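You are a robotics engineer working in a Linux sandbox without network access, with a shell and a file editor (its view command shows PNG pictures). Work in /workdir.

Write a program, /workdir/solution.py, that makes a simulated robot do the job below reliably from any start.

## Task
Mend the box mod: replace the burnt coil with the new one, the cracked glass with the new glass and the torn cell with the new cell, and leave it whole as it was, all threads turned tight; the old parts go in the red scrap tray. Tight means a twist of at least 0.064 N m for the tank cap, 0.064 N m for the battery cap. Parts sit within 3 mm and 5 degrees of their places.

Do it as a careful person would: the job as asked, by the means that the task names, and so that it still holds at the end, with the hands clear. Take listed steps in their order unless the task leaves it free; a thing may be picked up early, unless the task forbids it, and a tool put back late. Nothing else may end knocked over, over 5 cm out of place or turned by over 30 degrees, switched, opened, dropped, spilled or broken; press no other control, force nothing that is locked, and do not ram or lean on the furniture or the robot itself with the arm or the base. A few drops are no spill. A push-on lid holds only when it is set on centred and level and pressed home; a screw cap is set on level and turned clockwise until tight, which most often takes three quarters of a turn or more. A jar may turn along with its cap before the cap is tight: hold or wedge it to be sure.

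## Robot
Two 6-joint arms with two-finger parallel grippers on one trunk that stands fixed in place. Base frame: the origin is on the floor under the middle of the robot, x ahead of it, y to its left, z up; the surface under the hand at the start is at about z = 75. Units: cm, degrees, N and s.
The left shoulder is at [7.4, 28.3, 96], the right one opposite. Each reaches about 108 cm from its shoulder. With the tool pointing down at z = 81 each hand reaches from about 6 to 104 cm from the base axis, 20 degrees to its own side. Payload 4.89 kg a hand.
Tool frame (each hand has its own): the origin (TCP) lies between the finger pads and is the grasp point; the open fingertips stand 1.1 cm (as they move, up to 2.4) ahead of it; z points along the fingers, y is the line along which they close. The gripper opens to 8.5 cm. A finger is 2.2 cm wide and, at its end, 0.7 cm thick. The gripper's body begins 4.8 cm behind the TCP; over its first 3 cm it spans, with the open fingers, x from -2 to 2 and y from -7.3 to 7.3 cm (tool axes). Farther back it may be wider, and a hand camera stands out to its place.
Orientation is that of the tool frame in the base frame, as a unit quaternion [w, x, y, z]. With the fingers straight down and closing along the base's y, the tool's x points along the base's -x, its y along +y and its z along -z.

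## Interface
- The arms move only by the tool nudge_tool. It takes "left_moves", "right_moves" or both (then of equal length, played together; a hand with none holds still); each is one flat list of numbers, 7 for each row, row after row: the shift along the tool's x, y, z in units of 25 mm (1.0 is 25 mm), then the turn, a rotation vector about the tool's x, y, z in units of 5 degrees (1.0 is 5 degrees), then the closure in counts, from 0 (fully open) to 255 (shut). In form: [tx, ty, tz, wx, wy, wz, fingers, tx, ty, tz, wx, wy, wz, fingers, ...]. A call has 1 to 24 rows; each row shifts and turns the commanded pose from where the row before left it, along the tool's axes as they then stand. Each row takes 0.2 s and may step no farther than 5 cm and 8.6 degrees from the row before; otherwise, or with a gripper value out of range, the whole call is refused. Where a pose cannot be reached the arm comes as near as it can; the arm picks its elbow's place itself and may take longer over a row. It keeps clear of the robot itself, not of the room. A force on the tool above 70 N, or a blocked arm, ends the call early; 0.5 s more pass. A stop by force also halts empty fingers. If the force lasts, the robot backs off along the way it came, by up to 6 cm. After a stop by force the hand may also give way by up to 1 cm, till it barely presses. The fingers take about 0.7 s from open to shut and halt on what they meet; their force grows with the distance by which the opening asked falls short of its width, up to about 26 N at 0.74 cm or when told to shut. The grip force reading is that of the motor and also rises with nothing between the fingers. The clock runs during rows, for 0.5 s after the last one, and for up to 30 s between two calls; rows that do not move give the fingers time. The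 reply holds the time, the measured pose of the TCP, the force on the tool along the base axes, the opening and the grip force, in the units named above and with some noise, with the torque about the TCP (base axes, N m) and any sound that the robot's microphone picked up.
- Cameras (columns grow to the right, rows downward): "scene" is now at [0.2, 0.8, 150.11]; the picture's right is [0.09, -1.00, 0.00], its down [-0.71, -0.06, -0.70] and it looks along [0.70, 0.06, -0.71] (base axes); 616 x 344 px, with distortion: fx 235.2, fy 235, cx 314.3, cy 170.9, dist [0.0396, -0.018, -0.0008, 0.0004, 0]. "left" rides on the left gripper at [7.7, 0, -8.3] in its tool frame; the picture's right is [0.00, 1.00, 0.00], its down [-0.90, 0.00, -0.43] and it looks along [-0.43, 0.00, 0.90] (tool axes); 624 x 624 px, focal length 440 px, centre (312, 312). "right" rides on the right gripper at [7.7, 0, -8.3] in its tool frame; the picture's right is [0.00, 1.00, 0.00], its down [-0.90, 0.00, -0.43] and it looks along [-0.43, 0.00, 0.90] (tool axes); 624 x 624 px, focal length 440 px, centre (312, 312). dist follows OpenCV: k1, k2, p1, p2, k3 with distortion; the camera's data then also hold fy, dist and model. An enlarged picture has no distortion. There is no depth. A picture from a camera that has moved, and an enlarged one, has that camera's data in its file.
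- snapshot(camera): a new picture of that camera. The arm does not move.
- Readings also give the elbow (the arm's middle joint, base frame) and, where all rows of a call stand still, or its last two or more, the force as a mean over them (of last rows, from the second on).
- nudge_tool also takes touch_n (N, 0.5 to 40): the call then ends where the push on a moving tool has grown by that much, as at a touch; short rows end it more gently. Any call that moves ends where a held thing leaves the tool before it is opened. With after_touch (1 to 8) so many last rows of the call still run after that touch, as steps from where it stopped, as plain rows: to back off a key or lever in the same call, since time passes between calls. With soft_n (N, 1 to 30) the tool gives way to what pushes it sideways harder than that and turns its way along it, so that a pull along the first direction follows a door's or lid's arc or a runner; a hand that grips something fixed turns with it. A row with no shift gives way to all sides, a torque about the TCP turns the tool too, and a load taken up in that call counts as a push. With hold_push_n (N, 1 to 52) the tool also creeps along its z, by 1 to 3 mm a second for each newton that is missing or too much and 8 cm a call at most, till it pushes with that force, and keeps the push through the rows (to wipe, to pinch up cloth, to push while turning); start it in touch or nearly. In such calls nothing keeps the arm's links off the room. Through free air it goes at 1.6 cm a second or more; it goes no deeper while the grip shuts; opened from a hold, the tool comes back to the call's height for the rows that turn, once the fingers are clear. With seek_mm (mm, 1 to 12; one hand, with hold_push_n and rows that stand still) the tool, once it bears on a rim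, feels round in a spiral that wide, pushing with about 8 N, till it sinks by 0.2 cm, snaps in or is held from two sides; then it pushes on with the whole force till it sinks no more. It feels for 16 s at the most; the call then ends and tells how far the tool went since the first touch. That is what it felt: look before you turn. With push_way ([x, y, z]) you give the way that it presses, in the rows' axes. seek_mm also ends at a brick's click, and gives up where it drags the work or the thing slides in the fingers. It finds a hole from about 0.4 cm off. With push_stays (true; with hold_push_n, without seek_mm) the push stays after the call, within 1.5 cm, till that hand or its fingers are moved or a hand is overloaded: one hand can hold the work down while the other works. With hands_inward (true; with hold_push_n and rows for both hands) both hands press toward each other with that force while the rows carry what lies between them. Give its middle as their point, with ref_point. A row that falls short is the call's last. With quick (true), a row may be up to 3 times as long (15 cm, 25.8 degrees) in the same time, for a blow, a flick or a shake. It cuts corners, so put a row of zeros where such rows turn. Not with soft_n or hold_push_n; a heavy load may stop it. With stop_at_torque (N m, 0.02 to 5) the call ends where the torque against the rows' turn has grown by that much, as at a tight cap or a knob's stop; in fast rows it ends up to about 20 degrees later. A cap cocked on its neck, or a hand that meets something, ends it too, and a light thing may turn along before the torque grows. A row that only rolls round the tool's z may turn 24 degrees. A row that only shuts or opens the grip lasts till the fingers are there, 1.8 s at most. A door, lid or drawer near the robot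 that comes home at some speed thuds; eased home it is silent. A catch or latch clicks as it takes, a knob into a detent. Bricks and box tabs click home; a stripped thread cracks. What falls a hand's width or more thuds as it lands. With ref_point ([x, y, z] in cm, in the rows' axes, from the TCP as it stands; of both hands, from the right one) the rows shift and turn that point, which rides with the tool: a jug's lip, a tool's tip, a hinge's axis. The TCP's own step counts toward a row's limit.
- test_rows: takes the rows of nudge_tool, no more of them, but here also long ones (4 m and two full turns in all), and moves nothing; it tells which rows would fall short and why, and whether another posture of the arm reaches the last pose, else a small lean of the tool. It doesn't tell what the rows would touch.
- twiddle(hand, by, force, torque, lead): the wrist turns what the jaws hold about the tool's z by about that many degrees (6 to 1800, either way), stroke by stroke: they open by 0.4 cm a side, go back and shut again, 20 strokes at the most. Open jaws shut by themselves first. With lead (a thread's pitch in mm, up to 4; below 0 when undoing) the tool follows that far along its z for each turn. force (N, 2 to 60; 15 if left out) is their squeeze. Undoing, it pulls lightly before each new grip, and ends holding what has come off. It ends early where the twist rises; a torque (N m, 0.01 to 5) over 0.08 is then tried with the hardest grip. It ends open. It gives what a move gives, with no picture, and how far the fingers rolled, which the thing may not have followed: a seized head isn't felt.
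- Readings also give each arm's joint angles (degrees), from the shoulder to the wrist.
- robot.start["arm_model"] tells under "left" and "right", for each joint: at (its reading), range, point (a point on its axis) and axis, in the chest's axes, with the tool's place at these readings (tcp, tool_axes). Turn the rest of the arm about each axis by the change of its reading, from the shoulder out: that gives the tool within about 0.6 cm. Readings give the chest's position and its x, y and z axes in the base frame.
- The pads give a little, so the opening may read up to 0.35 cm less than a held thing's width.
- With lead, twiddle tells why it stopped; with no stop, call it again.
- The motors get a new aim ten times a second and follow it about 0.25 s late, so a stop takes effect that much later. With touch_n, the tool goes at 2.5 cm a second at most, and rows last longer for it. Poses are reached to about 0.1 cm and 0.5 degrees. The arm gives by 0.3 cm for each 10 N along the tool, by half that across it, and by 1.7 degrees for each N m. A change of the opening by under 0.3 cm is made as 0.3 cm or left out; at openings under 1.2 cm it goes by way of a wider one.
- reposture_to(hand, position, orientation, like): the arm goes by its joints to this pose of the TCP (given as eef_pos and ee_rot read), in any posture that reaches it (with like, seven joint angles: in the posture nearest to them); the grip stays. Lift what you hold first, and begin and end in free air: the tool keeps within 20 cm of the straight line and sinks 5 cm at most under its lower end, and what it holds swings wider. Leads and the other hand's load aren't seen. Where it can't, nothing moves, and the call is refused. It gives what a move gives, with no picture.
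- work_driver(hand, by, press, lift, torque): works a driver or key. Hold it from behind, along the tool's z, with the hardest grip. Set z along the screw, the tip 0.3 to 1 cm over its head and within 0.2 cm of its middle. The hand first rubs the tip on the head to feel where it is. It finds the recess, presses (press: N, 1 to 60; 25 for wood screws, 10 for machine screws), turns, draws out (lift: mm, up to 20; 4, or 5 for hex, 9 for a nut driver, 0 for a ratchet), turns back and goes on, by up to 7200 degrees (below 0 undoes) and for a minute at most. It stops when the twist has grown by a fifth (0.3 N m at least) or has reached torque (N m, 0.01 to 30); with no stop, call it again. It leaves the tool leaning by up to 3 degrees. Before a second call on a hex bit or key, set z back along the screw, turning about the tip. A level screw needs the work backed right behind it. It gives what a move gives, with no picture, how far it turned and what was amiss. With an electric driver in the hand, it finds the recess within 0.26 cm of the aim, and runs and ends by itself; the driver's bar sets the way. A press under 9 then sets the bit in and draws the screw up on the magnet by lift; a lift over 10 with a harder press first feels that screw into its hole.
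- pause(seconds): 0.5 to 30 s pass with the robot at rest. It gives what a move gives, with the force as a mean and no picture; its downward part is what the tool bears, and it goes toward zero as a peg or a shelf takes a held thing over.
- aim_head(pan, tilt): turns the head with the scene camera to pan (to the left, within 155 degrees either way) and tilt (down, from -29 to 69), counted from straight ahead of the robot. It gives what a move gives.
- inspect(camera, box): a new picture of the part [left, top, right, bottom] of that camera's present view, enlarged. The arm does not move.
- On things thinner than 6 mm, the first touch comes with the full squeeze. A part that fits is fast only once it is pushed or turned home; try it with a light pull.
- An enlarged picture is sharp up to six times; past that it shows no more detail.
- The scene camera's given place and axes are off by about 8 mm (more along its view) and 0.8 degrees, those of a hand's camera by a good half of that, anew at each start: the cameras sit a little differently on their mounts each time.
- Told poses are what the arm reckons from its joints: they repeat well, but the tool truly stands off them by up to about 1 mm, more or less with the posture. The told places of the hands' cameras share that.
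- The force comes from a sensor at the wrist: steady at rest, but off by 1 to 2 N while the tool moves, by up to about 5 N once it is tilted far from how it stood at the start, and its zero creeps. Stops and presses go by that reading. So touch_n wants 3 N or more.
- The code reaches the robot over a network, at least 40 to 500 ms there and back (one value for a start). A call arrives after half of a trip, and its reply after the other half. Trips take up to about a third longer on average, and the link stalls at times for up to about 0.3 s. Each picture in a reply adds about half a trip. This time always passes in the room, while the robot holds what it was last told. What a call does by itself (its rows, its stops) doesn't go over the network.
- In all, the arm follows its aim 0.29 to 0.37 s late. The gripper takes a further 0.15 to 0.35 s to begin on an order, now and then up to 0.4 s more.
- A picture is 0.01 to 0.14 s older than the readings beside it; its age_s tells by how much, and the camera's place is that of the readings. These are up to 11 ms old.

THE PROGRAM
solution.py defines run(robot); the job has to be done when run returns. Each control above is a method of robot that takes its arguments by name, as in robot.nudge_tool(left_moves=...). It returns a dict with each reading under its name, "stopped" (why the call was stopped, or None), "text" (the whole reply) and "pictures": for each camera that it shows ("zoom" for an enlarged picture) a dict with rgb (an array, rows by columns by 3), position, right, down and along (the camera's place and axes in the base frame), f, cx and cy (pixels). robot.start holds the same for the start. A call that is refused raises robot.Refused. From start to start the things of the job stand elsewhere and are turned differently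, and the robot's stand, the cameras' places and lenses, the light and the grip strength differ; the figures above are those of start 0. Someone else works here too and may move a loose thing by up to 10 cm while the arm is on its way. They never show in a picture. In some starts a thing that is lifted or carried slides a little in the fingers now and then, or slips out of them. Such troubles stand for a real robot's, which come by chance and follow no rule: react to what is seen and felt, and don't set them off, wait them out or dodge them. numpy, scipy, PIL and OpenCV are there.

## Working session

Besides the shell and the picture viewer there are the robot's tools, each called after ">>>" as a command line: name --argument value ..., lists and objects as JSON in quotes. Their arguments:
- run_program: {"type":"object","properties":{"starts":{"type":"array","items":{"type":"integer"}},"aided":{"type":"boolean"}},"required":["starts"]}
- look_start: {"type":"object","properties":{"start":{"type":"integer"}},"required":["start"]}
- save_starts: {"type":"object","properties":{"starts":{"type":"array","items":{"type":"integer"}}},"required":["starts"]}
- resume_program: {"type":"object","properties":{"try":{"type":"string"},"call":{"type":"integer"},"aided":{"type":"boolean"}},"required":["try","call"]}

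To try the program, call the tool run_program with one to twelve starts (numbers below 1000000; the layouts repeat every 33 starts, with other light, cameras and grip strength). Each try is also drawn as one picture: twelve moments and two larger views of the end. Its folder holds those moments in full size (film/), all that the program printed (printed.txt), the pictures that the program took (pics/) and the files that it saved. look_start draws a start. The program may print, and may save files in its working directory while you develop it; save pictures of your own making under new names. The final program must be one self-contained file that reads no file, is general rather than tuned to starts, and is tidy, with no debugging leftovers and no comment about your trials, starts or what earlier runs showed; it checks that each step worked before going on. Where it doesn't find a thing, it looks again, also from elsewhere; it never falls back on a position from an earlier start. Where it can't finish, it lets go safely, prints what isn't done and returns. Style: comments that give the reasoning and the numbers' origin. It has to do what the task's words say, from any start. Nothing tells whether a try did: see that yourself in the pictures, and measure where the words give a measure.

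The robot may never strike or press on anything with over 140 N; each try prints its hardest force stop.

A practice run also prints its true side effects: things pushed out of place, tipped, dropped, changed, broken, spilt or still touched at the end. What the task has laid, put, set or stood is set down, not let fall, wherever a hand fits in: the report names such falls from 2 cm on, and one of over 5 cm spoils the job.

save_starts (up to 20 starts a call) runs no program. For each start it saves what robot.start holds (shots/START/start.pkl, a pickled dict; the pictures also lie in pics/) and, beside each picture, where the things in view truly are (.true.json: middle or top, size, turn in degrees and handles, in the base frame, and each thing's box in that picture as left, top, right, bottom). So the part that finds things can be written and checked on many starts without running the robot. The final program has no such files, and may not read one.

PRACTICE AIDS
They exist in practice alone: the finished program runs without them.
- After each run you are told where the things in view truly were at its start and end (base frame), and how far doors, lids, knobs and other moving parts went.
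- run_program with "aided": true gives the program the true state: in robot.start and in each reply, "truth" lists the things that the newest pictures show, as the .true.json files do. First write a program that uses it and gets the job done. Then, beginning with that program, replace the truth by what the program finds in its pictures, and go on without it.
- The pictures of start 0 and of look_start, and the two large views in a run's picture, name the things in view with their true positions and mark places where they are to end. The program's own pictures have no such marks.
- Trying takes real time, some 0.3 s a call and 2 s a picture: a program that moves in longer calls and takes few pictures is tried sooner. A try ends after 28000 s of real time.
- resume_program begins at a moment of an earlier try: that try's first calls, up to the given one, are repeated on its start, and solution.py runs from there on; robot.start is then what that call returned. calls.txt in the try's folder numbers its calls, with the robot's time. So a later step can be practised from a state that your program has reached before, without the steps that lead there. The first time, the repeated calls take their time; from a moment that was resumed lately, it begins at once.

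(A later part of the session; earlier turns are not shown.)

```bash
cd /workdir && cat src/30_arm.py src/40_things.py
```

```text
# ---------------------------------------------------------------- the arms

OPEN = 8.5
PAD = 1.1           # half the width of a finger
# The hand camera as told: at [7.7, 0, -8.3], tipped by 25.5 degrees toward the fingers.
TOLD_MOUNT = Pose((7.68, 0, -8.31), turn(Y, -25.5) @ turn(Z, 90))


def tip_ahead(opening):
    """How far the fingertips stand ahead of the TCP; they swing on links of 5.7 cm."""
    return np.sqrt(5.7 ** 2 - (opening / 2 - 0.61) ** 2) - 3.28


def gripper(pose, opening, whole=True):
    """The gripper as blocks: pads, the fingers' backs and links, then body, camera and wrist."""
    tip, gap, blocks = tip_ahead(opening), opening / 2, []
    for side in (-1, 1):
        blocks += [Box(pose, (-PAD, side * gap, tip - 3.75), (PAD, side * (gap + 0.7), tip)),
                   Box(pose, (-0.75, side * gap, tip - 3.75), (0.75, side * (gap + 1.4), tip - 0.6)),
                   Box(pose, (-1.4, side * gap, tip - 6), (1.4, side * (gap + 2.4), tip - 3.75))]
    if whole:
        blocks += [Box(pose, (-2, -7.3, -10), (2, 7.3, -4.8)),
                   Box(pose, (2, -3, -12), (8.5, 3, -7.6)),
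                   Drum(pose, -28, -8, 4.5)]
    return blocks


def open_pads(eye):
    """Edges of the wide open pads: 0.66 thick, with a dark lining of 0.155 and corners of radius 0.5."""
    gap, tip, root, corner = 4.255, 1.105, -2.4, 0.5
    hub = np.array([PAD - corner, 0, tip - corner])
    way = (hub - eye) * [1, 0, 1]
    crest = hub + corner * turn(Y, np.degrees(np.arccos(-corner / np.linalg.norm(way)))) @ unit(way)
    one = np.concatenate([line((PAD, gap + 0.657, root), (PAD, gap + 0.657, hub[2]), 8),
                          line((PAD, gap + 0.155, root), (PAD, gap + 0.155, hub[2]), 6),
                          line((-PAD, gap, root), (-PAD, gap, hub[2] - 0.1), 8),
                          line((-0.5, gap, tip), (0.5, gap, tip), 4),
                          line(crest + (gap + 0.15) * Y, crest + (gap + 0.55) * Y, 2)])
    return np.concatenate([one, one * [1, -1, 1]])


class Arm:
    def __init__(self, robot, name, readings):
        self.robot, self.name, self.readings = robot, name, readings
        self.side = 1 if name == "left" else -1
        self.shoulder = np.array([6.0, 42.0 * self.side, 96.0])     # on the first joint's axis
        self.mount = TOLD_MOUNT
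        self.asked = OPEN
        self.heard = ""
        self.part = None        # what the fingers hold

    # Readings: both arms share the newest reply.

    def read(self, what):
        return np.array(self.readings[f"{self.name}_{what}"], float)

    @property
    def pose(self):
        return Pose(self.read("eef_pos"), Rotation.from_quat(np.roll(self.read("ee_rot"), -1)).as_matrix())

    @property
    def opening(self):
        return float(self.read("grip_width"))

    def note(self, reply):
        self.readings.update(reply)
        self.heard += "".join(row for row in reply["text"].splitlines() if row.startswith("heard"))
        return reply

    def rest(self):
        """Lets the arm come to rest; returns the upward force on the tool and the clockwise twist that it gives."""
        self.note(self.robot.pause(seconds=0.6))
        return self.read("contact_force")[2], self.read("ft_torque")[2]

    # Reach, with the lengths of robot.start["arm_model"]: the wrist's centre is 24.2 behind the
    # TCP, 13.4 beside the arm's plane and 10 past the end of two links of 42.5 and 39.2.

    def wrist(self, pose):
        """The centres of the last three joints, from the hand back to the forearm's end."""
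        centre = pose.p - 24.2 * pose.z
        out = centre - self.shoulder
        across = heading(bearing(out) + 90 + self.side * np.degrees(np.arcsin(min(1, 13.4 / flat(out)))))
        back = centre - 10 * unit(np.cross(pose.z, across))
        return np.array([centre, back, back + 13.4 * self.side * across])

    def posture(self, pose):
        """Distance from the shoulder to the forearm's end, and the last joint's angle."""
        centre, back, end = self.wrist(pose)
        ahead = unit(centre - back)
        return np.linalg.norm(end - self.shoulder), bearing([-pose.x @ ahead, pose.x @ np.cross(ahead, pose.z)])

    def reaches(self, pose):
        stretch, roll = self.posture(pose)
        return 25 < stretch < 81.3 and abs(roll) < 168

    def across(self, pose):
        """How far a pose lies on the other arm's ground, which begins 20 past the middle."""
        return max(0, -20 - self.side * pose.p[1])

    def drawn_in(self, pose):
        """The pose, drawn level toward the shoulder until the arm reaches it."""
        inward = unit((self.shoulder - pose.p) * [1, 1, 0])
        for _ in range(200):
            if self.posture(pose)[0] > 81.0:
                pose = pose.shifted(0.3 * inward)
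            else:
                break
        return pose

    # Moves.

    def path(self, start, goal, step=4.0):
        """Poses along a straight line; the roll goes the way round that the last joint allows."""
        tilt = swing(start.z, goal.z)
        twist = bearing((turn(tilt, 1) @ start.R).T @ goal.x)
        twist += 360 * round((self.posture(goal)[1] - self.posture(start)[1] - twist) / 360)
        count = int(max(np.linalg.norm(goal.p - start.p) / step, np.hypot(np.linalg.norm(tilt), twist) / 8)) + 1
        return [Pose(start.p + t * (goal.p - start.p), turn(tilt, t) @ start.R @ turn(Z, twist * t))
                for t in np.arange(1, count + 1) / count]

    def rows(self, rows, **stops):
        """Plays rows of shift (cm) and turn (degrees) in the tool's axes; tells whether they were cut short."""
        closure = float(np.clip(255 * (1 - self.asked / OPEN), 0, 255))
        rows = [[*np.divide(row[:3], 2.5), *np.divide(row[3:], 5), closure] for row in rows]
        for first in range(0, len(rows), 24):
            moves = [float(value) for row in rows[first:first + 24] for value in row]
            if self.note(self.robot.nudge_tool(**{self.name + "_moves": moves}, **stops))["stopped"]:
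                return True
        return False

    def follow(self, poses, **stops):
        steps = [a.inverse() @ b for a, b in zip([self.pose] + poses, poses)]
        return self.rows([[*s.p, *Rotation.from_matrix(s.R).as_rotvec(degrees=True)] for s in steps], **stops)

    def move(self, *goals, step=4.0, **stops):
        poses = [self.pose]
        for goal in goals:
            poses += self.path(poses[-1], goal, step)
        return self.follow(poses[1:], **stops)

    def settle(self, goal, within=0.03):
        """Corrects the pose; the joints ignore very small steps, so each comes with a 2 mm hop."""
        for hop in (0.2, 0, 0.2, 0):
            if flat(self.pose.p - goal.p) < within and angle_between(self.pose.z, goal.z) < 0.4:
                break
            self.move(goal.raised(hop))

    def fingers(self, opening):
        self.asked = opening
        self.rows([[0] * 6])

    # The hand's camera.

    def picture(self, box):
        return self.robot.inspect(camera=self.name, box=[int(v) for v in box])["pictures"]["zoom"]

    def view(self, point, radius):
        """An enlarged picture of what lies within radius of a point."""
        self.rest()
        q = (self.pose @ self.mount).inverse() @ point
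        half = np.clip(440 * radius / q[2], 52, 312)
        centre = np.clip(312 + 440 * q[:2] / q[2], half, 624 - half)
        picture = self.picture(np.r_[centre - half, centre + half])
        # The picture's axes are told with more digits than the tool's quaternion.
        axes = np.array([picture["right"], picture["down"], picture["along"]]).T @ TOLD_MOUNT.R.T
        tool = Pose(self.pose.p, Rotation.from_matrix(axes).as_matrix())
        view = View(picture, tool @ self.mount, gripper(tool, self.opening, whole=False))
        view.tool = tool
        return view

    def calibrate(self):
        """Finds how the camera really sits (up to 1 cm off the told place) from its view of the open pads."""
        self.rest()
        views = [View(self.picture(box), TOLD_MOUNT) for box in ((0, 340, 260, 600), (364, 340, 624, 600))]
        shifts = grid(*[np.arange(-1.4, 1.41, 0.1)] * 3)
        pieces = open_pads(TOLD_MOUNT.p)[::2, ::4]
        score = sum(view.contrast(pieces[half] + shifts[:, None, None], 4).sum(1)
                    for view, half in zip(views, (pieces[:, 0, 1] < 0, pieces[:, 0, 1] > 0)))
        pads, found = fit_edges(views, open_pads, Pose(shifts[np.argmax(score)]), [0.3] * 3 + [1] * 3,
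                                (0.1, 0.08, 0.05, 0.03, 0.02, 0.02))
        self.mount = pads.inverse() @ TOLD_MOUNT
        return found


# ---------------------------------------------------------------- the things and how to find them

def ramp(value, low, high):
    return np.clip((value - low) / (high - low), 0, 1)


def colour_map(view, name, grown=0):
    """How much each pixel has of a colour (0 to 1), spread outward by `grown` pixels.

    Colours are log ratios against green, counted from the bright grey of table and mat,
    which takes out shade and the camera's colour cast."""
    if "tints" not in view.cache:
        logs = np.log(view.blurred(1.2) + 10)
        tints = np.dstack([logs[..., 0] - logs[..., 1], logs[..., 2] - logs[..., 1], logs[..., 1]])
        grey = tints[np.abs(tints[..., :2]).max(-1) < 0.35]
        if len(grey) > 500:
            tints -= np.median(grey[grey[:, 2] >= np.percentile(grey[:, 2], 60)], 0)
        view.cache["tints"] = cv2.split(tints)
    if name not in view.cache:
        red, blue, light = view.cache["tints"]
        peak = light + np.maximum(0, np.maximum(red, blue))
        view.cache[name] = np.float32({
            "red": lambda: ramp(np.minimum(red, red + 1.5 * blue), 0.15, 0.55),
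            "orange": lambda: ramp(np.minimum(1.5 * red, -blue), 0.08, 0.35) * ramp(light + red, -1.0, -0.6),
            # Against the picture's own ground, as the tray's floor may fill it.
            "dark": lambda: ramp(np.percentile(peak, 70) - peak, 0.3, 0.8),
            "green": lambda: ramp(np.minimum(-red, -blue), 0.1, 0.4),
            "teal": lambda: ramp(-red - 1.2 * np.abs(blue), 0.15, 0.5),
            "blue": lambda: ramp(np.minimum(blue, -3 * red), 0.25, 0.45),
            "black": lambda: ramp(-light, 0.9, 1.6) * ramp(np.maximum(np.abs(red), np.abs(blue)), 0.5, 0.3),
            # The holder's deep blue pales at its edges, so its neighbourhood doesn't count.
            "pale blue": lambda: (ramp(-red, 0.02, 0.14) * ramp(blue, -0.04, 0.02) * ramp(light, -1.1, -0.7)
                                  * ramp(cv2.dilate(blue, np.ones((7, 7))), 0.44, 0.32)),
        }[name]())
    if (name, grown) not in view.cache:
        view.cache[name, grown] = cv2.dilate(view.cache[name], np.ones((2 * grown + 1,) * 2))
    return view.cache[name, grown]


def patches(view, colour, size, level):
    """Points on a level where a patch of a colour, about `size` in radius, stands out; with its strength."""
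    share = cv2.resize(colour_map(view, colour), None, fx=0.25, fy=0.25, interpolation=cv2.INTER_AREA)
    points = view.on_level(4 * np.indices(share.shape)[::-1].transpose(1, 2, 0) + 1.5, level)
    share = share * ~hidden(points, view.camera.p, view.screens)
    sigma = 0.2 * size * view.scale(view.on_level(view.size / 2, level))
    strength = cv2.GaussianBlur(share, (0, 0), sigma) - 1.3 * cv2.GaussianBlur(share, (0, 0), 3 * sigma)
    peaks = (strength > 0.002) & (strength == cv2.dilate(strength, np.ones((int(4 * sigma) | 1,) * 2)))
    return sorted(zip(strength[peaks], points[peaks]), key=lambda patch: -patch[0])


class Shape:
    """A turned part.  Its profile runs from bottom to top as (z, radius), z counted from its middle;
    a colour after a corner is that of the band from there to the next corner."""

    def __init__(self, profile, hollow=False):
        self.profile, self.hollow = profile, hollow
        self.bands = [(a[0], a[1], b[0], b[1], a[2] if len(a) > 2 else None) for a, b in zip(profile, profile[1:])]
        self.half = max(corner[0] for corner in profile)
        self.radius = max(corner[1] for corner in profile)
        self.colour = next((band[4] for band in self.bands if band[4]), None)

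    def solids(self, pose):
        rising = [band for band in self.bands if band[2] > band[0]]
        runs = [(radius, list(run)) for radius, run in itertools.groupby(rising, lambda band: min(band[1], band[3]))]
        return [Drum(pose, run[0][0], run[-1][2], radius) for radius, run in runs]

    def unhidden(self, points, eye):
        return ~hidden(points, eye, [] if self.hollow else self.solids(Pose()))

    def edges(self, eye):
        pieces = [circle(z, r, int(6 + 10 * r)) for z, r, *_ in self.profile if r > 0]
        for z0, r0, z1, r1, _ in self.bands:
            if z1 - z0 > 0.45 and flat(eye) > 2 * r0:
                for side in (-1, 1):
                    out = heading(bearing(eye) + side * np.degrees(np.arccos(r0 / flat(eye))))
                    pieces.append(line(r0 * out + z0 * Z, r1 * out + z1 * Z, int((z1 - z0) / 0.4) + 1))
        pieces = np.concatenate(pieces)
        return pieces[self.unhidden(pieces, eye).all(1)]

    def paint(self, eye):
        """Spots on the bands of the main colour that face an eye."""
        spots = []
        for z0, r0, z1, r1, colour in self.bands:
            if colour == self.colour:
                count = int(np.hypot(z1 - z0, r1 - r0) / 0.5) + 1
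                for t in (np.arange(count) + 0.5) / count:
                    ring = circle(z0 + t * (z1 - z0), r0 + t * (r1 - r0), 4).reshape(-1, 3)
                    normal = unit((z1 - z0) * unit(ring * [1, 1, 0]) + (r0 - r1) * Z)
                    spots.append(ring[(normal * unit(eye - ring)).sum(1) > 0.2])
        spots = np.concatenate(spots)
        return spots[self.unhidden(spots, eye)]


def glass_shape(tint):
    return Shape([(-1.4, 1.05, tint), (-1.4, 1.25, tint), (1.4, 1.25, tint), (1.4, 1.05)], hollow=True)


def cell_shape(sleeve):
    return Shape([(-3.25, 0), (-3.25, 0.9, sleeve), (2.02, 0.9), (3.15, 0.9), (3.15, 0.34), (3.25, 0.34), (3.25, 0)])


class Block:
    """A box by its sides and the heights of its foot and top.  Its edges are those of the top,
    short of the corners by `rounding`."""

    hollow = False

    def __init__(self, depth, width, low, high, colour=None, rounding=0.0):
        self.x, self.y, self.low, self.high = depth / 2, width / 2, low, high
        self.colour, self.rounding = colour, rounding

    def solids(self, pose):
        return [Box(pose, (-self.x, -self.y, self.low), (self.x, self.y, self.high))]

    def covers(self, pose, point, margin):
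        return bool((np.abs((pose.inverse() @ point)[:2]) < (self.x + margin, self.y + margin)).all())

    def edges(self, eye):
        x, y, z, short = self.x, self.y, self.high, self.rounding
        half = np.concatenate([line((x, short - y, z), (x, y - short, z), int(2 * y)),
                               line((short - x, y, z), (x - short, y, z), int(2 * x))])
        return np.concatenate([half, half * [-1, -1, 1]])


class Tray(Block):
    WALL = 1.1          # the walls slope inward by this much

    def solids(self, pose):
        x, y = self.x, self.y
        return [Box(pose, side * np.array([*corner, 0]) + self.low * Z, (side * x, side * y, self.high))
                for side in (-1, 1) for corner in ((x - self.WALL, -y), (-x, y - self.WALL))]


class Assembly:
    """Shapes that are fitted as one; each is given with its pose in the whole."""

    colour = None

    def __init__(self, members, screens):
        self.members = members
        self.screens = screens + [solid for shape, at in members if not shape.hollow for solid in shape.solids(at)]

    def edges(self, eye):
        pieces = np.concatenate([at @ shape.edges(at.inverse() @ eye) for shape, at in self.members])
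        return pieces[~hidden(pieces, eye, self.screens).any(1)]


# Sizes as measured in enlarged pictures.  Blocks count their heights from the table; the mat adds 0.3.
MAT = 0.3
CRADLE = Block(9, 13, MAT, 3.7)
BODY = Block(3, 6.8, 1.1, 8.3)
HOLDER = Block(6, 15, MAT, 1.7, "blue")
TRAY = Tray(11, 15, MAT, 2.8, "red", rounding=1.5)
TRAY_FLOOR = 0.7
TANK_BASE = Shape([(-0.8, 1.25), (0.4, 1.25), (0.4, 1.02), (0.8, 1.02), (0.8, 0.63)])
COLLAR = Shape([(-0.2, 1.15), (0.2, 1.15), (0.2, 0.98)])
OLD_COIL = Shape([(-1.3, 0), (-1.3, 0.5), (-1.2, 0.6, "dark"), (1.2, 0.6), (1.3, 0.5), (1.3, 0.3), (1.3, 0)])
NEW_COIL = Shape([(-1.3, 0), (-1.3, 0.5), (-1.2, 0.6), (-1.0, 0.6, "red"), (-0.87, 0.6), (0.95, 0.6, "red"),
                  (1.08, 0.6), (1.2, 0.6), (1.3, 0.5), (1.3, 0.3), (1.3, 0)])
TANK_CAP = Shape([(-1.9, 0), (-1.9, 0.7), (-1.1, 0.7), (-1.1, 1.0), (-0.7, 1.0), (-0.7, 1.25), (0.57, 1.25),
                  (0.75, 1.1), (0.75, 0.75, "black"), (1.92, 0.63, "black"), (1.92, 0.39, "black"), (1.92, 0)])
BATTERY_CAP = Shape([(-1.15, 0, "black"), (-1.15, 1.35, "black"), (1.05, 1.35, "black"), (1.15, 1.25, "black"),
                     (1.15, 0)])


def likeness(views, shape, pose, blur, shifts=np.zeros((1, 3)), turns=np.eye(3)[None]):
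    """How well the pictures show the shape, by edges and by colour (each 0 to 1), at each
    of many small changes of a pose; blur is in cm."""
    edges, paint = [], []
    for view in views:
        def placed(points):
            return np.einsum("nij,mj->nmi", turns @ pose.R, points.reshape(-1, 3)) + (pose.p + shifts)[:, None]
        pieces = view.visible(shape.edges, pose)[:, ::2]
        spots = view.visible(lambda eye: shape.paint(eye)[:, None], pose) if shape.colour else []
        if len(pieces):
            points = placed(pieces)
            edges.append(view.contrast(points.reshape(len(points), *pieces.shape), blur * view.scale(pose.p)))
        if len(spots):
            colour = colour_map(view, shape.colour, int(0.8 * blur * view.scale(pose.p)))
            paint.append(view.sample(colour, view.project(placed(spots)))[..., 0])
    return tuple(np.hstack(found).mean(1) if found else np.zeros(len(shifts)) for found in (edges, paint))


def polish(views, shape, pose, spread, tilt):
    """Improves a pose by ever narrower scatters of trials; returns its score and the pose."""
    scatter = np.random.default_rng(1)
    for size in (1, 0.7, 0.5, 0.3, 0.2):
        steps = scatter.normal(size=(200, 5)) * size * np.r_[np.ones(3) * spread, tilt, tilt]
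        turns = Rotation.from_rotvec(steps[:, 3:] @ pose.R.T[:2], degrees=True).as_matrix()
        score = sum(likeness(views, shape, pose, 0.02 + 0.05 * size, steps[:, :3], turns))
        step = steps[np.argsort(score)[-6:]].mean(0)
        pose = Pose(pose.p + step[:3], turn(step[3:] @ pose.R.T[:2], 1) @ pose.R)
    return score.max(), pose


def search(views, shape, around, spread, levels):
    """The best pose for a shape that stands or lies on one of the levels, near a point."""
    rests = [(np.eye(3), shape.half), (FLIP.R, shape.half)]
    rests += [(turn(Z, yaw) @ turn(Y, 90), shape.radius) for yaw in range(0, 360, 15)]
    steps = np.arange(-spread, spread + 0.01, 0.2)
    shifts, trials = grid(steps, steps, [0]), []
    for level, (R, height) in itertools.product(levels, rests):
        pose = Pose((around[0], around[1], level + height), R)
        score = sum(likeness(views, shape, pose, 0.09, shifts))
        trials.append((score.max(), pose.shifted(shifts[np.argmax(score)])))
    trials.sort(key=lambda trial: -trial[0])
    pose = max((polish(views, shape, pose, 0.13, 5) for _, pose in trials[:4]), key=lambda trial: trial[0])[1]
    ways_up = [fit_edges(views, shape.edges, way, (0.1, 0.1, 0.1, 4, 4, 0), CLOSELY, way.R)
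               for way in (pose, pose @ FLIP)]
    return max(ways_up, key=lambda fit: fit[1] + likeness(views, shape, fit[0], 0.02)[1][0])


def ports_show(views, pose, height=0.43, size=0.22):
    """How clearly a coil's round ports show on its upper half: they mark the end that belongs up.

    Glints run the whole length of the metal, so only a port's two ends along the axis count."""
    across = np.linspace(-0.1, 0.1, PIECE)
    arc = np.sqrt(size ** 2 - across ** 2)
    heights = height + np.array([arc + 0.035, arc - 0.035, 0.035 - arc, -0.035 - arc])
    port = np.stack(np.broadcast_arrays(np.sqrt(0.6 ** 2 - across ** 2), across, heights), -1)
    total = 0
    for view in views:
        facing = bearing(pose.inverse() @ view.camera.p)
        trials = np.array([port @ turn(Z, facing + a).T + z * Z
                           for a, z in grid(np.arange(-55, 56, 5), np.arange(-0.06, 0.07, 0.02))])
        light = view.sample(view.blurred(0.9), view.project(pose @ trials)).mean(-1)
        steps = np.hstack([light[:, 1] - light[:, 0], light[:, 2] - light[:, 3]])
        total += max(np.percentile(steps, 25, axis=1).max(), np.percentile(-steps, 25, axis=1).max())
    return total / len(views)


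def bore_shows(views, pose):
    """Over zero where the battery cap's open end is the pose's lower one, below zero where it is the upper.

    The bore (radius 1.16) is at most half as bright as its rim; the closed end is evenly lit."""
    total = 0
    for view, end in itertools.product(views, (-1, 1)):
        face = pose @ (BATTERY_CAP.half * end * Z)
        if end * pose.z @ unit(view.camera.p - face) > 0.25:
            rim, bore = (view.sample(view.blurred(0.9), view.project(face + circle(0, r, 6) @ pose.R.T)).mean(-1) + 5
                         for r in (1.22, 0.95))
            total -= end * (np.median(np.log(rim / bore)) - 0.3)
    return total
```

```bash
cd /workdir && cat src/50_bench.py src/60_looking.py
```

```text
# ---------------------------------------------------------------- what is known of the bench

TANK, BATTERY = 1.9, -1.9       # the two stations along the mod's y
PATIENCE = 3600                 # s; three times what the job takes
LOOKOUT = 17.0                  # over the table, the fingertips clear the whole mod (14.9)


def endwise(held):
    """Whether the jaws close on a part's two ends."""
    return abs(held.z[1]) > 0.7


class Part:
    """A loose part.  It is on the mod (seated), in a hand (arm, held) or was last seen at `pose`."""

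    def __init__(self, name, shape, station, height, depth, way_out, seated=False):
        self.name, self.shape, self.seated = name, shape, seated
        self.home = Pose((0, station, height))      # its middle, in the mod's axes
        self.depth = depth                          # how far the fingertips reach down from its top
        self.way_out = way_out                      # how far it has to rise to be clear of the mod
        self.width = 2 * shape.radius
        self.pose = self.arm = self.held = None
        self.last_place = None                      # where to begin looking once it is lost
        self.undone = 0                             # of a cap: degrees turned back from tight

    def span(self, held):
        """Its size between the jaws."""
        return 2 * self.shape.half if endwise(held) else self.width

    def lose(self, place):
        if self.arm:
            self.arm.part = None
        self.pose = self.arm = self.held = None
        self.seated, self.last_place = False, np.array(place)


class Bench:
    def __init__(self, robot):
        self.robot = robot
        readings = dict(robot.start)
        self.arms = [Arm(robot, name, readings) for name in ("left", "right")]
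        self.table = 75.0       # as told; measured again on the mod
        self.mod = None
        self.blocks = {}        # holder and tray, with their poses
        self.tank_cap = Part("tank cap", TANK_CAP, TANK, 13.0, 2.5, 1.2, seated=True)
        self.battery_cap = Part("battery cap", BATTERY_CAP, BATTERY, 9.45, 1.5, 1.8, seated=True)
        coil, glass, cell = (TANK, 10.2, 1.25, 1.0), (TANK, 10.9, 1.6, 2.0), (BATTERY, 6.85, 1.2, 5.1)
        self.old_coil = Part("burnt coil", OLD_COIL, *coil, seated=True)
        self.old_glass = Part("cracked glass", glass_shape("orange"), *glass, seated=True)
        self.old_cell = Part("torn cell", cell_shape("orange"), *cell, seated=True)
        self.new_coil = Part("new coil", NEW_COIL, *coil)
        self.new_glass = Part("new glass", glass_shape("pale blue"), *glass)
        self.new_cell = Part("new cell", cell_shape("green"), *cell)
        self.caps = [self.tank_cap, self.battery_cap]
        self.parts = self.caps + [self.old_coil, self.old_glass, self.old_cell,
                                  self.new_coil, self.new_glass, self.new_cell]

    def check_time(self):
        if self.arms[0].readings["time_s"] > PATIENCE:
            raise Trouble("the job takes too long")

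    def place_of(self, part):
        return part.arm.pose @ part.held if part.arm else self.mod @ part.home if part.seated else part.pose

    def mod_members(self):
        fixed = [(CRADLE, Pose()), (TANK_BASE, Pose((0, TANK, 9.1))), (COLLAR, Pose((0, BATTERY, 8.5)))]
        return fixed + [(part.shape, part.home) for part in self.parts if part.seated and not part.arm]

    def things(self):
        """All that stands on the table, as (shape, pose)."""
        found = list(self.blocks.items()) + [(part.shape, part.pose) for part in self.parts if part.pose]
        if self.mod:
            found += [(shape, self.mod @ at) for shape, at in [(BODY, Pose())] + self.mod_members()]
        return found

    def solids(self, without=()):
        return [solid for shape, pose in self.things() if shape not in without for solid in shape.solids(pose)]

    def screens(self, arm, tool, without=()):
        """What may stand between a hand's camera and the thing it looks at."""
        things = self.things() + ([(arm.part.shape, tool @ arm.part.held)] if arm.part else [])
        return gripper(tool, arm.opening, whole=False) + [
            solid for shape, pose in things if shape not in without and not shape.hollow for solid in shape.solids(pose)]

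    def levels(self, point):
        """The heights on which a thing near this point may rest."""
        tops = [TRAY_FLOOR if shape is TRAY else shape.high for shape, pose in self.things()
                if isinstance(shape, Block) and shape.covers(pose, point, 1.5)]
        return [self.table + top for top in [MAT / 2] + tops]

    # Getting about.

    def outline(self, arm):
        """Points on a hand and its load, in the tool's axes."""
        return hull(gripper(Pose(), arm.opening) + (arm.part.shape.solids(arm.part.held) if arm.part else []))

    def lifted(self, arm, pose, outline, height):
        """The pose with nothing lower than `height` over the table, drawn in as far as the reach asks."""
        return arm.drawn_in(pose.raised(max(0, self.table + height - (pose @ outline)[:, 2].min())))

    def travel(self, arm, goal):
        """Up, across and down; high enough for any loose part (8.2, a cell on the holder) and for the mod."""
        for other in self.arms:
            if other is not arm:
                self.park(other)
        self.fly(arm, goal)

    def fly(self, arm, goal):
        outline, solids = self.outline(arm), self.solids()
        for height in (9.5, 12, 14.5, LOOKOUT + 0.5, LOOKOUT + 3):
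            up, over = (self.lifted(arm, pose, outline, height) for pose in (arm.pose, goal))
            if all(clearance(pose @ outline, solids) > 1.5 for pose in arm.path(up, over, 2.0)):
                break
        for route in ((up, over, goal), (goal,)):
            stopped = arm.move(*route)
            self.check_grip(arm)
            if stopped:
                raise Mishap(f"the {arm.name} hand was stopped on its way")
            if np.linalg.norm(arm.pose.p - goal.p) < 0.6 and angle_between(arm.pose.x, goal.x) < 3:
                return
        raise Mishap(f"the {arm.name} hand did not get to its place")

    def park(self, arm):
        """Back beside the trunk, clear of the other arm and of the head camera's view."""
        spot = Pose((44, 50 * arm.side, self.table + 28), downward(0))
        if np.linalg.norm(arm.pose.p - spot.p) > 2:
            self.fly(arm, spot)

    def check_grip(self, arm):
        """Empty fingers go on to the opening asked, and bear no force there.  A light hold is made firmer."""
        part = arm.part
        if part and arm.read("grasp_force") < 10 and arm.asked > part.span(part.held) - 0.5:
            arm.fingers(arm.asked - 0.35)
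        if part and (arm.opening < 0.6 or arm.read("grasp_force") < 5):
            part.lose(self.place_of(part).p)
            raise Mishap(f"the {part.name} is not in the fingers")


# ---------------------------------------------------------------- looking

def spiral(centre, spacing, rings):
    """The centre, then rings of points about `spacing` apart round it."""
    return [centre + spacing * ring * heading(angle)
            for ring in range(rings + 1) for angle in np.linspace(0, 360, max(1, 6 * ring), endpoint=False)]


def slide_onto(views, shape, pose, spread, blur):
    """The level shift of a pose, within `spread`, that the pictures bear out best."""
    steps = np.arange(-spread, spread + 0.01, 2 * blur)
    shifts = grid(steps, steps, [0])
    score = sum(likeness(views, shape, pose, blur, shifts)) - 0.02 * np.linalg.norm(shifts, axis=1)
    return pose.shifted(shifts[np.argmax(score)])


def shows(views, shape, pose, found):
    """Whether a fit is the part: it has to find nearly half of its edges, and some of its colour."""
    return found > 0.45 and likeness(views, shape, pose, 0.03)[1][0] > 0.15


def still_shows(view, shape, pose, found):
    """Where the part is expected, a clear outline will do without the colour; bare ground gives 0.3."""
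    return found > 0.6 or shows([view], shape, pose, found)


def fit_hold(view, shape, known):
    """Where a held part is: as known, or slid out along the pads and swung between them.

    One picture tells little of depth and swing, so each fit keeps those it starts from.  A small round part
    matches its picture in several ways; a slide is believed only where it fits clearly better."""
    tool, ray = view.tool, unit(known.p - view.camera.p)
    trials, lever = grid(np.arange(0.25, 1, 0.06), np.arange(-21, 22, 3)), known.p - tool @ (1.8 * Z)
    turns = Rotation.from_rotvec(trials[:, 1:] * tool.y, degrees=True).as_matrix()
    shifts = trials[:, :1] * tool.z + turns @ lever - lever
    scores, poses = np.dot((1, 0.5), likeness([view], shape, known, 0.04, shifts, turns)), [known]
    for _ in range(5):
        best = np.argmax(scores)
        poses.append(Pose(known.p + shifts[best], turns[best] @ known.R))
        scores[np.linalg.norm((trials - trials[best]) / (0.25, 8), axis=1) < 1] = -1
    axes, fits = np.array([unit(np.cross(tool.y, ray)), tool.y, ray]).T, []
    for start in poses:
        pose, found = fit_edges([view], shape.edges, start, (0.05, 0, 0.015, 0, 0.3, 0), (0.12, *CLOSELY), axes)
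        score = found + np.dot((1, 0.6), likeness([view], shape, pose, 0.015))[0]
        fits.append((score + 0.12 * (start is known), pose))
    return max(fits, key=lambda fit: fit[0])[1]


class Lookout(Bench):
    def glance(self, arm, point, radius, subject=()):
        """A picture from where the hand is; what is known to stand in the way is noted with it."""
        view = arm.view(point, radius)
        view.arm, view.screens = arm, self.screens(arm, view.tool, subject)
        return view

    def look(self, point, radius, subject=(), beside=None):
        """A picture from above, by the arm and from the side that show the point best.

        With `beside`, the same arm looks from 30 degrees or more beside that view, which gives depth."""
        self.check_time()
        probes = point + np.r_[circle(0, 0.7 * radius, 1)[0], np.zeros((2, 3))]
        busy = [beside.arm] if beside else [arm for arm in self.arms if arm.part]
        options = []
        for arm in busy or self.arms:
            outline = self.outline(arm)
            for yaw in range(-150, 151, 15):
                # The point comes to lie a little ahead of the fingers, in the middle of the picture.
                over = Pose(point - 3.3 * heading(yaw), downward(yaw))
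                pose = self.lifted(arm, over, outline, max(LOOKOUT, 2 * radius))
                camera = pose @ arm.mount
                seen = camera.inverse() @ probes
                seen = (np.abs(seen[:, :2]) < 0.68 * seen[:, 2:]).all(1)
                seen &= ~hidden(probes, camera.p, self.screens(arm, pose, subject))
                cost = (30 * (1 - seen.mean()) + abs(yaw) / 60 + flat(pose.p - over.p) / 3 + arm.across(pose)
                        + np.linalg.norm(arm.pose.p - pose.p) / 25 + np.linalg.norm(arm.pose.x - pose.x))
                if beside:
                    cost += max(0, 30 - angle_between(camera.p - point, beside.camera.p - point))
                if arm.reaches(pose):
                    options.append((cost, arm, pose))
        _, arm, pose = min(options, key=lambda option: option[0])
        self.travel(arm, pose)
        if not arm.part and arm.asked < OPEN:
            arm.fingers(OPEN)
        return self.glance(arm, point, radius, subject)

    def look_twice(self, point, radius, subject):
        first = self.look(point, radius, subject)
        return [first, self.look(point, radius, subject, first)]

    def overview(self, pan):
        """The head camera's picture of the table at arm's length; good to about 4 cm."""
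        for arm in self.arms:
            self.park(arm)
        self.arms[0].note(self.robot.aim_head(pan=pan, tilt=42))
        picture = self.robot.inspect(camera="scene", box=[188, 104, 428, 240])["pictures"]["zoom"]
        axes = np.array([picture["right"], picture["down"], picture["along"]]).T
        return View(picture, Pose(picture["position"], axes))

    def calibrate(self, arm, x):
        """Both pads have to show against a plain ground: the bare table in front of the work."""
        for side, yaw in ((35, 90), (20, 90), (30, 135)):
            self.travel(arm, Pose((x, side * arm.side, self.table + 19), downward(yaw * arm.side)))
            if arm.calibrate() > 0.75:
                return
        raise Trouble(f"the {arm.name} camera does not make out its fingers")

    def survey(self):
        """Finds the mod by its teal body, and beside it the holder, the tray and the new parts."""
        calibrated = False
        for pan in (0, 30, -30):
            scene = self.overview(pan)
            # The card behind the work shows teal too, but out of the arms' reach.
            for rough in [p for _, p in patches(scene, "teal", 2.5, self.table + 6.5) if flat(p) < 105][:2]:
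                for arm in [] if calibrated else self.arms:
                    self.calibrate(arm, rough[0] - 19)
                calibrated = True
                if self.find_mod(rough):
                    for block in (TRAY, HOLDER):
                        near = [p for _, p in patches(scene, block.colour, 4.5, self.table + 1.5) if flat(p - rough) < 38]
                        self.find_block(block, (near or [rough])[0])
                    for part in (self.new_cell, self.new_glass, self.new_coil):
                        self.seek(part, self.blocks[HOLDER].p)
                    return
        raise Trouble("the mod was not found")

    # The mod.

    def mod_model(self):
        model = Assembly(self.mod_members(), BODY.solids(Pose()))
        return model, [BODY] + [shape for shape, _ in model.members]

    def find_mod(self, rough):
        model, subject = self.mod_model()
        for _, body in patches(self.look(rough, 12, subject), "teal", 2.5, self.table + 6.5)[:1]:
            views = self.look_twice(body + 2.5 * Z, 7, subject)
            best = 0.33
            for yaw in sorted(range(-176, 181, 8), key=abs):
                mod = slide_onto(views, model, Pose(body - 6.5 * Z, turn(Z, yaw)), 2.6, 0.1)
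                mod, found = fit_edges(views, model.edges, mod, (0.3, 0.3, 0.3, 0, 0, 3), (0.4, 0.2, 0.1, 0.06, 0.04))
                if found > best:
                    best, self.mod, self.table = found, mod, mod.p[2]
                if found > 0.42:
                    break
            if best > 0.33:
                return True
        return False

    def check_mod(self, view):
        """Measures the mod again from close by, which also takes out the arm's own error in that posture."""
        model, subject = self.mod_model()
        view.screens = self.screens(view.arm, view.tool, subject)
        mod = slide_onto([view], model, self.mod, 0.3, 0.04)
        mod, found = fit_edges([view], model.edges, mod, (0.1, 0.1, 0, 0, 0, 0.5), CLOSELY)
        if found > 0.25:
            self.mod = mod
            return
        if not any(self.find_mod(point + 6.5 * Z) for point in spiral(self.mod.p, 12, 1)):
            raise Trouble("the mod was lost from sight")
        raise Mishap("the mod was not where it had been")

    # Holder and tray.

    def fit_block(self, block, view, pose):
        pose, found = fit_edges([view], block.edges, pose, (0.5, 0.5, 0, 0, 0, 4), (0.7, 0.4, 0.2, 0.1))
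        inner = (pose @ (view.visible(block.edges, pose) * (0.93, 0.93, 1))).reshape(-1, 3)
        if found < 0.5 or view.sample(colour_map(view, block.colour), view.project(inner)).mean() < 0.6:
            return False
        for part in self.parts:
            if block in self.blocks and part.pose and block.covers(self.blocks[block], part.pose.p, 0):
                if flat(pose.p - self.blocks[block].p) > 0.6:
                    part.pose = pose @ self.blocks[block].inverse() @ part.pose
        self.blocks[block] = pose
        return True

    def find_block(self, block, around):
        """Takes the rectangle round the largest patch of its colour, and fits its top edges from there."""
        for point in spiral(np.array([around[0], around[1], self.table + 1.5]), 14, 2):
            for _ in range(3):
                view = self.look(point, 12, [block])
                mask = np.uint8(colour_map(view, block.colour) > 0.5)
                outlines = cv2.findContours(mask, cv2.RETR_EXTERNAL, cv2.CHAIN_APPROX_NONE)[0]
                outline = max(outlines, key=cv2.contourArea, default=None)
                if outline is None or cv2.contourArea(outline) < 10 * view.scale(point) ** 2:
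                    break
                rim = view.on_level(outline[:, 0], self.table + block.high)
                middle, sides, yaw = cv2.minAreaRect(np.float32(rim[:, :2]))
                yaw += 90 * (sides[0] > sides[1])
                if block in self.blocks and self.blocks[block].x @ heading(yaw) < 0:
                    yaw += 180
                pose = Pose((*middle, self.table), turn(Z, yaw))
                if np.abs(np.sort(sides) - (2 * block.x, 2 * block.y)).max() < 1.5 and self.fit_block(block, view, pose):
                    return
                point = pose.p + 1.5 * Z
        raise Trouble(f"the {'scrap tray' if block is TRAY else 'parts holder'} was not found")

    # Loose parts.

    def note_pose(self, part, pose):
        """Glass has no top; a tilt of under 3 degrees is the fit's, as the part rests on a flat."""
        if part.shape.hollow and pose.z[2] < -0.7:
            pose = pose @ FLIP
        resting = np.sign(pose.z[2]) * Z if abs(pose.z[2]) > 0.7 else pose.z * (1, 1, 0)
        if angle_between(pose.z, resting) < 3:
            pose = Pose(pose.p, turn(swing(pose.z, resting), 1) @ pose.R)
        part.pose = pose

    def identify(self, part, point, levels):
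        """Looks closely at a place from two sides; tells whether the part is there."""
        shape = part.shape
        views = self.look_twice(point, shape.half + 2.5, [shape])
        point = min([p for _, p in patches(views[0], shape.colour, 1.3, point[2])] or [point], key=lambda p: flat(p - point))
        pose, found = search(views, shape, point, 1.6, levels)
        if not shows(views, shape, pose, found):
            return False
        mark = {self.new_coil: ports_show, self.battery_cap: bore_shows}.get(part)
        if mark and mark(views, pose @ FLIP) > mark(views, pose):
            pose = pose @ FLIP
        self.note_pose(part, pose)
        return True

    def find(self, part):
        """Looks for a lost part: on its own station if it was near that, then on the bench."""
        place, home = part.last_place, self.mod @ part.home.p
        if flat(place - home) < 4:
            part.seated = self.height_on_mod(part) < 0.5
            foot = home[2] - part.shape.half
            if part.seated or self.identify(part, home + 0.5 * Z, [foot + 0.4, foot + part.way_out]):
                return
        # It may have been moved along with what it lay on.
        for block, pose in list(self.blocks.items()):
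            if block.covers(pose, place, 1) and not self.fit_block(block, self.look(pose.p + Z, 12, [block]), pose):
                self.find_block(block, pose.p)
        self.seek(part, place)

    def seek(self, part, around):
        """Searches outward from a place, trying each patch of the part's colour."""
        tried = [other.pose.p for other in self.parts if other.pose]
        for tile in spiral(np.array([*around[:2], self.table + 1.5]), 15, 2):
            view = self.look(tile, 12)
            if part.shape.colour == TRAY.colour:
                view.screens += Block.solids(TRAY, self.blocks[TRAY])
            for _, point in patches(view, part.shape.colour, 1.3, self.table + 2)[:3]:
                if all(flat(point - other) > 1.5 for other in tried):
                    if self.identify(part, point, self.levels(point)):
                        return
                    tried.append(point)
        raise Trouble(f"the {part.name} was not found")

    def height_on_mod(self, part, arm=None):
        """How far a part stands over its place on the mod; endless if three looks don't show it there."""
        shape, view = part.shape, None
        for _ in range(3):
            top = self.mod @ part.home.p + shape.half * Z
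            view = self.glance(arm, top, 4) if arm and not view else self.look(top, 5, beside=view)
            self.check_mod(view)
            view.screens = self.screens(view.arm, view.tool, [shape])
            home, shifts = self.mod @ part.home, grid([0], [0], np.arange(-0.2, 0.9, 0.04))
            pose = home.shifted(shifts[np.argmax(sum(likeness([view], shape, home, 0.03, shifts)))])
            pose, found = fit_edges([view], shape.edges, pose, (0.02, 0.02, 0.05, 0, 0, 0), (0.06, 0.04, 0.03))
            if still_shows(view, shape, pose, found):
                return pose.p[2] - home.p[2]
        return np.inf

    def check_part(self, part, arm=None):
        """A look from above, at the height where the part is known to rest."""
        shape, pose = part.shape, part.pose
        subject = pose.p, shape.half + 2, [shape]
        view = self.glance(arm, *subject) if arm else self.look(*subject)
        pose = slide_onto([view], shape, pose, 0.8, 0.05)
        pose, found = fit_edges([view], shape.edges, pose, (0.1, 0.1, 0.02, 1, 1, 3 * flat(pose.z)), (0.1, 0.06, 0.04, 0.03))
        wrong_way_up = part is self.battery_cap and pose.z[2] > 0.7 and bore_shows([view], pose) < -0.1
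        if wrong_way_up or not still_shows(view, shape, pose, found):
            part.lose(part.pose.p)
            raise Mishap(f"the {part.name} is not as it was")
        self.note_pose(part, pose)

    def check_hold(self, part):
        view = part.arm.view(self.place_of(part).p, part.shape.half + 1.5)
        part.held = view.tool.inverse() @ fit_hold(view, part.shape, view.tool @ part.held)
```

```bash
cd /workdir && cat src/70_handling.py
```

```text
# ---------------------------------------------------------------- taking up and setting down
# A grip is the tool's pose in the part's axes: downward(spin, tilt) with the closing line square
# to the part's axis.  Tilt 0 comes from its top, 90 from its side, 180 from its foot.

SPARE = 0.55                    # room between the part and each open finger
UPRIGHT, LYING, INVERTED = (0,), (90, -90), (180,)      # turns of a set down part against the upright
LEANS = -42, 56                 # beyond these the camera or the wrist comes down on the table


def make_grip(part, spin, tilt, gap=0.12):
    R, tip = downward(spin, tilt), tip_ahead(part.width)
    along = np.cos(np.radians(tilt))
    if abs(along) > 0.85:
        # From an end, the pads lap over it by the part's depth.
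        return Pose(np.sign(along) * (part.shape.half - part.depth / 2) * Z - (tip - part.depth / 2) * R[:, 2], R)
    # From the side, the pads' deepest corner stops `gap` short of the far side, so that it clears the
    # table when the part lies; the other corner stays 0.3 or more over it when the part stands.
    past_axis = part.shape.radius - gap - PAD * abs(along)
    return Pose(past_axis * unit(R[:, 2] * (1, 1, 0)) - 0.2 * along * Z - tip * R[:, 2], R)


def make_end_grip(part, spin, lean, side):
    """For a part that lies against a wall: the jaws take it by its ends, the pads' corner 0.15 over the table."""
    R = turn(Z, spin + lean) @ np.array([-Y * side, Z * side, -X]).T
    past_axis = (part.shape.radius - 0.15 - PAD * abs(np.sin(np.radians(lean)))) / np.cos(np.radians(lean))
    return Pose((past_axis - tip_ahead(2 * part.shape.half)) * R[:, 2], R)


def tilt_of(held):
    return bearing([-held.z[2], held.z[0]])


class Handler(Lookout):
    def station_yaw(self):
        """At the mod the fingers close across it, and the camera looks over the lower station."""
        return bearing(self.mod.y)

    def grips(self, part, cramped):
        """Ways to hold a part as it now rests, each with a cost for being awkward; more where it is cramped."""
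        pose = self.place_of(part)
        if part.seated:
            return [(0, make_grip(part, self.station_yaw() - bearing(pose.x), 0))]
        if abs(pose.z[2]) > 0.7:
            leans = (0, 10, -10, 22, -22, -40, 50) + cramped * (-75, 75)
            return [(abs(lean) / 8, make_grip(part, spin, lean + 180 * (pose.z[2] < 0)))
                    for spin, lean in grid(range(0, 360, 15), leans)]
        # A roll about the part's axis gains reach; the finger on the low side then needs more room.
        up, outside = bearing(pose.R.T @ Z), part.shape.radius + SPARE + 0.7
        tilts = [side * (90 + lean) for side in (1, -1) for lean in (0, 12, 25, 38, 50, -12, -25, -38, -50)]
        shifts = np.array([0] + cramped * [1, -1]) * (part.shape.half - 0.7)
        found = [(abs(abs(tilt) - 90) / 8 + abs(roll) / 2 + 2 * abs(shift),
                  make_grip(part, up + roll + 180 * (tilt < 0), tilt,
                            0.12 + outside * np.sin(np.radians(abs(roll)))).raised(shift))
                 for tilt, roll, shift in grid(tilts, (0, 5, -5, 10, -10), shifts)]
        for lean, side, shift in grid((0, 10, -10, 20, -20), (1, -1), (0, 0.6, -0.6)) if cramped else ():
            found.append((abs(lean) / 8 + 2 * abs(shift), make_end_grip(part, up, lean, side) @ Pose(shift * X)))
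        return found

    def room(self, arm, pose, outline, solids, rise):
        """How far a hand keeps from other things at a pose and on its way up; below zero where it can't be had."""
        lean = np.degrees(np.arcsin(np.clip(pose.x[2], -1, 1)))
        if not (pose.z[2] < 0 and LEANS[0] < lean < LEANS[1] and arm.reaches(pose.raised(rise))):
            return -1
        # The joints' housings are 6 in radius; things behind the work stand up to 10 high.
        if (arm.wrist(pose)[:, 2] < self.table + np.where(arm.wrist(pose)[:, 0] > self.mod.p[0] + 6, 18, 9)).any():
            return -1
        way_up = [pose.raised(0.25)] + [arm.drawn_in(pose.raised(height)) for height in (rise + 3, rise + 7)]
        return min(clearance(np.concatenate([step @ outline for step in way_up]), solids, 1),
                   clearance(arm.wrist(pose), solids) - 6.5)

    def strain(self, arm, pose):
        stretch, roll = arm.posture(pose)
        return max(0, stretch - 76) + abs(roll) / 60 + arm.across(pose)

    def open_grips(self, part, cramped):
        """The arms, grips and openings for which there is room, the easiest first."""
        pose, solids = self.place_of(part), self.solids([part.shape])
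        rise = part.way_out + 0.4 if part.seated else 2.0
        options, outlines = [], {}
        for (cost, grip), arm in itertools.product(self.grips(part, cramped), self.arms):
            opening = part.span(grip.inverse()) + 2 * (0.3 if cramped else SPARE)
            if opening not in outlines:
                outlines[opening] = hull(gripper(Pose(), opening))
            room = self.room(arm, pose @ grip, outlines[opening], solids, rise)
            if room > (0.05 if cramped else 0.12):
                eye = arm.drawn_in((pose @ grip).raised(4)) @ arm.mount.p
                cost += 12 * max(0, 1 - room) + 8 * (not part.seated and hidden(pose.p[None], eye, solids)[0])
                cost += self.strain(arm, pose @ grip) + np.linalg.norm(arm.pose.p - pose.p) / 25
                options.append((cost, arm, grip, opening))
        return [option[1:] for option in sorted(options, key=lambda option: option[0])]

    def choose_grip(self, part, aims):
        """The easiest arm, grip and opening that lead to the first aim that can be had at all."""
        for cramped in (False, True):
            options = self.open_grips(part, cramped)
            for aim in aims:
                hopeless = set()
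                for arm, grip, opening in options:
                    held = grip.inverse()
                    kind = arm.name, *np.round([*held.z, held.p[0]], 1)
                    if kind not in hopeless and aim(part, arm, held):
                        return arm, grip, opening
                    hopeless.add(kind)
        raise Trouble(f"no hand can get at the {part.name}")

    # Aims: each gives the tool's pose at which a held part has arrived, or None.

    def on_mod(self, part, arm, held):
        """Only a part that hangs straight and well within the pads is put on the mod."""
        slid = held.p - make_grip(part, 0, 0).inverse().p
        if endwise(held) or abs(tilt_of(held)) > 2.5 or np.abs(slid).max() > 0.35:
            return None
        R = downward(self.station_yaw(), tilt_of(held))
        pose = Pose((self.mod @ part.home).p - R @ held.p, R)
        return pose if arm.reaches(pose.raised(part.way_out + 0.4)) else None

    def on_spots(self, spots, attitudes, elbow_room, for_good=False):
        """An aim: at rest on one of the spots, the earlier the better, and `elbow_room` from other things.

        The fingertips may stand lower than the part by `slack`, which it then has to drop."""
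        margin = min(0.5, elbow_room)

        def aim(part, arm, held, slack=0.05):
            outline = hull(gripper(Pose(), part.span(held) + 2 * SPARE) + part.shape.solids(held))
            solids, options = self.solids([part.shape]), []
            for attitude in set(attitudes) & set(LYING) if endwise(held) else attitudes:
                lean, lying = 0 if endwise(held) else wrap(tilt_of(held) - attitude), attitude in LYING
                height = part.shape.radius if lying else part.shape.half
                tips = Box(Pose(R=downward(0, lean)), (-PAD, 0, 0), (PAD, 0, tip_ahead(part.span(held)))).points(5)
                if not LEANS[0] < lean < LEANS[1] or tips[:, 2].min() < (downward(0, lean) @ held.p)[2] - height - slack:
                    continue
                for order, spot in enumerate(spots):
                    if clearance(spot[None] + (0.5 + height) * Z, solids) < part.shape.radius + elbow_room:
                        continue
                    # Laid crosswise, a part can be taken up again with the hand leaning to either side.
                    for yaw in range(-165, 181, 15) if for_good or not lying else (0,) if endwise(held) else (90, -90):
                        R = downward(yaw, lean)
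                        pose = Pose(spot + height * Z - R @ held.p, R)
                        options.append((order / 2 + abs(lean) / 10 + self.strain(arm, pose)
                                        + np.linalg.norm(arm.pose.x - pose.x), pose))
            options.sort(key=lambda option: option[0])
            return next((pose for _, pose in options if self.room(arm, pose, outline, solids, 3.0) > margin), None)
        return aim

    def in_front(self, attitudes, side=1):
        """An aim: on the bare table in front of the mod, where both arms reach."""
        spots = [self.mod.p + (-x, y, 0) for x, y in grid((14, 18, 22), range(-20, 21, 4))]
        spots = [spot for spot in spots if all(arm.reaches(Pose(spot + 17 * Z, downward(0))) for arm in self.arms)]
        spots.sort(key=lambda spot: flat(spot - self.mod.p - (-16, 7 * side, 0)))
        return self.on_spots(spots, attitudes, 6.0)

    def in_tray(self, part, arm, held, slack=0.05):
        """An aim: the small parts share the tray's outer half; the cell, unsteady on its foot, is laid in the rest."""
        tray, tall = self.blocks[TRAY], part.shape.half > 3 * part.shape.radius
        outward = np.sign(tray.y @ (tray.p - self.mod.p))
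        rows = (-2.9, -1.5, 0, 1.5, 2.9) if tall else (4.5, 1.5, 3, 0)
        spots = [tray @ (x, y * outward, TRAY_FLOOR) for y, x in grid(rows, (0, 0.7, -0.7) + (2, -2) * (not tall))]
        attitudes = LYING if tall else UPRIGHT + INVERTED + LYING
        return self.on_spots(spots, attitudes, 0.3, for_good=True)(part, arm, held, slack)

    # The moves themselves.

    def close_on(self, part, aims):
        """Brings a hand round a part and closes it."""
        arm, grip, opening = self.choose_grip(part, aims)
        pose = self.place_of(part)
        top = max(solid.points(9)[:, 2].max() for solid in part.shape.solids(pose))
        rise = top + 1.5 - ((pose @ grip) @ hull(gripper(Pose(), opening)))[:, 2].min()
        self.travel(arm, arm.drawn_in((pose @ grip).raised(rise)))
        arm.fingers(opening)
        if part.seated:
            self.check_mod(self.glance(arm, (pose.p[0], pose.p[1], top), 4))
        else:
            self.check_part(part, arm)
        self.unloaded = arm.read("contact_force")[2]
        pose = self.place_of(part)
        goal = pose @ grip
        arm.move(arm.drawn_in(goal.raised(rise - 1.2)), touch_n=6) or arm.move(goal, step=0.2, touch_n=4)
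        if arm.pose.p[2] > goal.p[2] + 0.35:
            arm.move(arm.drawn_in(goal.raised(rise)))
            if not part.seated:
                part.lose(pose.p)
            raise Mishap(f"the fingers met something over the {part.name}")
        arm.settle(Pose((*goal.p[:2], arm.pose.p[2]), goal.R))
        # The jaws draw the part into their middle plane.  Glass is spared their whole force.
        held = arm.pose.inverse() @ pose
        part.held = Pose(held.p * (1, 0, 1), grip.R.T if endwise(held) else downward(0, tilt_of(held)).T)
        arm.fingers(part.span(held) - 0.25 if part.shape.hollow else 0)
        part.arm, arm.part, part.pose = arm, part, None
        self.check_grip(arm)

    def lift(self, part, rise):
        arm = part.arm
        arm.move(arm.pose.raised(rise), step=0.4, touch_n=15)
        part.seated = False
        self.check_grip(arm)

    def let_go(self, part):
        """Opens and rises straight up till the fingers are clear of the part's top."""
        arm, pose = part.arm, self.place_of(part)
        part.arm = arm.part = None
        arm.fingers(part.span(part.held) + 2 * SPARE)
        top = max(solid.points(9)[:, 2].max() for solid in part.shape.solids(pose))
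        clear = arm.pose.raised(top + 0.5 - (arm.pose @ self.outline(arm))[:, 2].min())
        arm.move(arm.drawn_in(clear), arm.drawn_in(clear.raised(1.5)), step=1.0)
        return pose

    def destination(self, part, aims):
        """Where a held part can be set down, by the first aim that can be had, else any way on the bare table.

        Returns the tool's pose there, one over it, and whether that is in the tray."""
        for slack, aim in itertools.product((0.25, 1.2), aims + [self.in_front(UPRIGHT + INVERTED + LYING)]):
            goal, in_tray = aim(part, part.arm, part.held, slack), aim == self.in_tray
            if goal:
                return goal, part.arm.drawn_in(goal.raised(5 if in_tray else 3)), in_tray
        raise Trouble(f"there is no room to set the {part.name} down")

    def set_down(self, part, aims):
        """Sets a held part down by touch; hold and tray are looked at first, which may change the plan."""
        arm = part.arm
        goal, over, in_tray = self.destination(part, aims)
        for _ in range(4):
            self.travel(arm, over)
            if in_tray and not self.fit_block(TRAY, self.glance(arm, goal.p, 12, [TRAY]), self.blocks[TRAY]):
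                self.find_block(TRAY, self.blocks[TRAY].p)
            self.check_hold(part)
            goal, over, in_tray = self.destination(part, aims)
            if flat(over.p - arm.pose.p) < 1.5 and angle_between(over.x, arm.pose.x) < 10:
                break
        else:
            self.travel(arm, over)
        arm.move(goal.raised(1.0), step=0.5, touch_n=4) or arm.move(goal.raised(-0.8), step=0.12, touch_n=3)
        self.check_grip(arm)
        # The part now rests on what was under the spot, whatever it has slid in the fingers.
        height = (goal @ part.held).p[2]
        pose = self.let_go(part)
        self.note_pose(part, Pose((*pose.p[:2], height), pose.R))
        self.check_part(part, arm)
```

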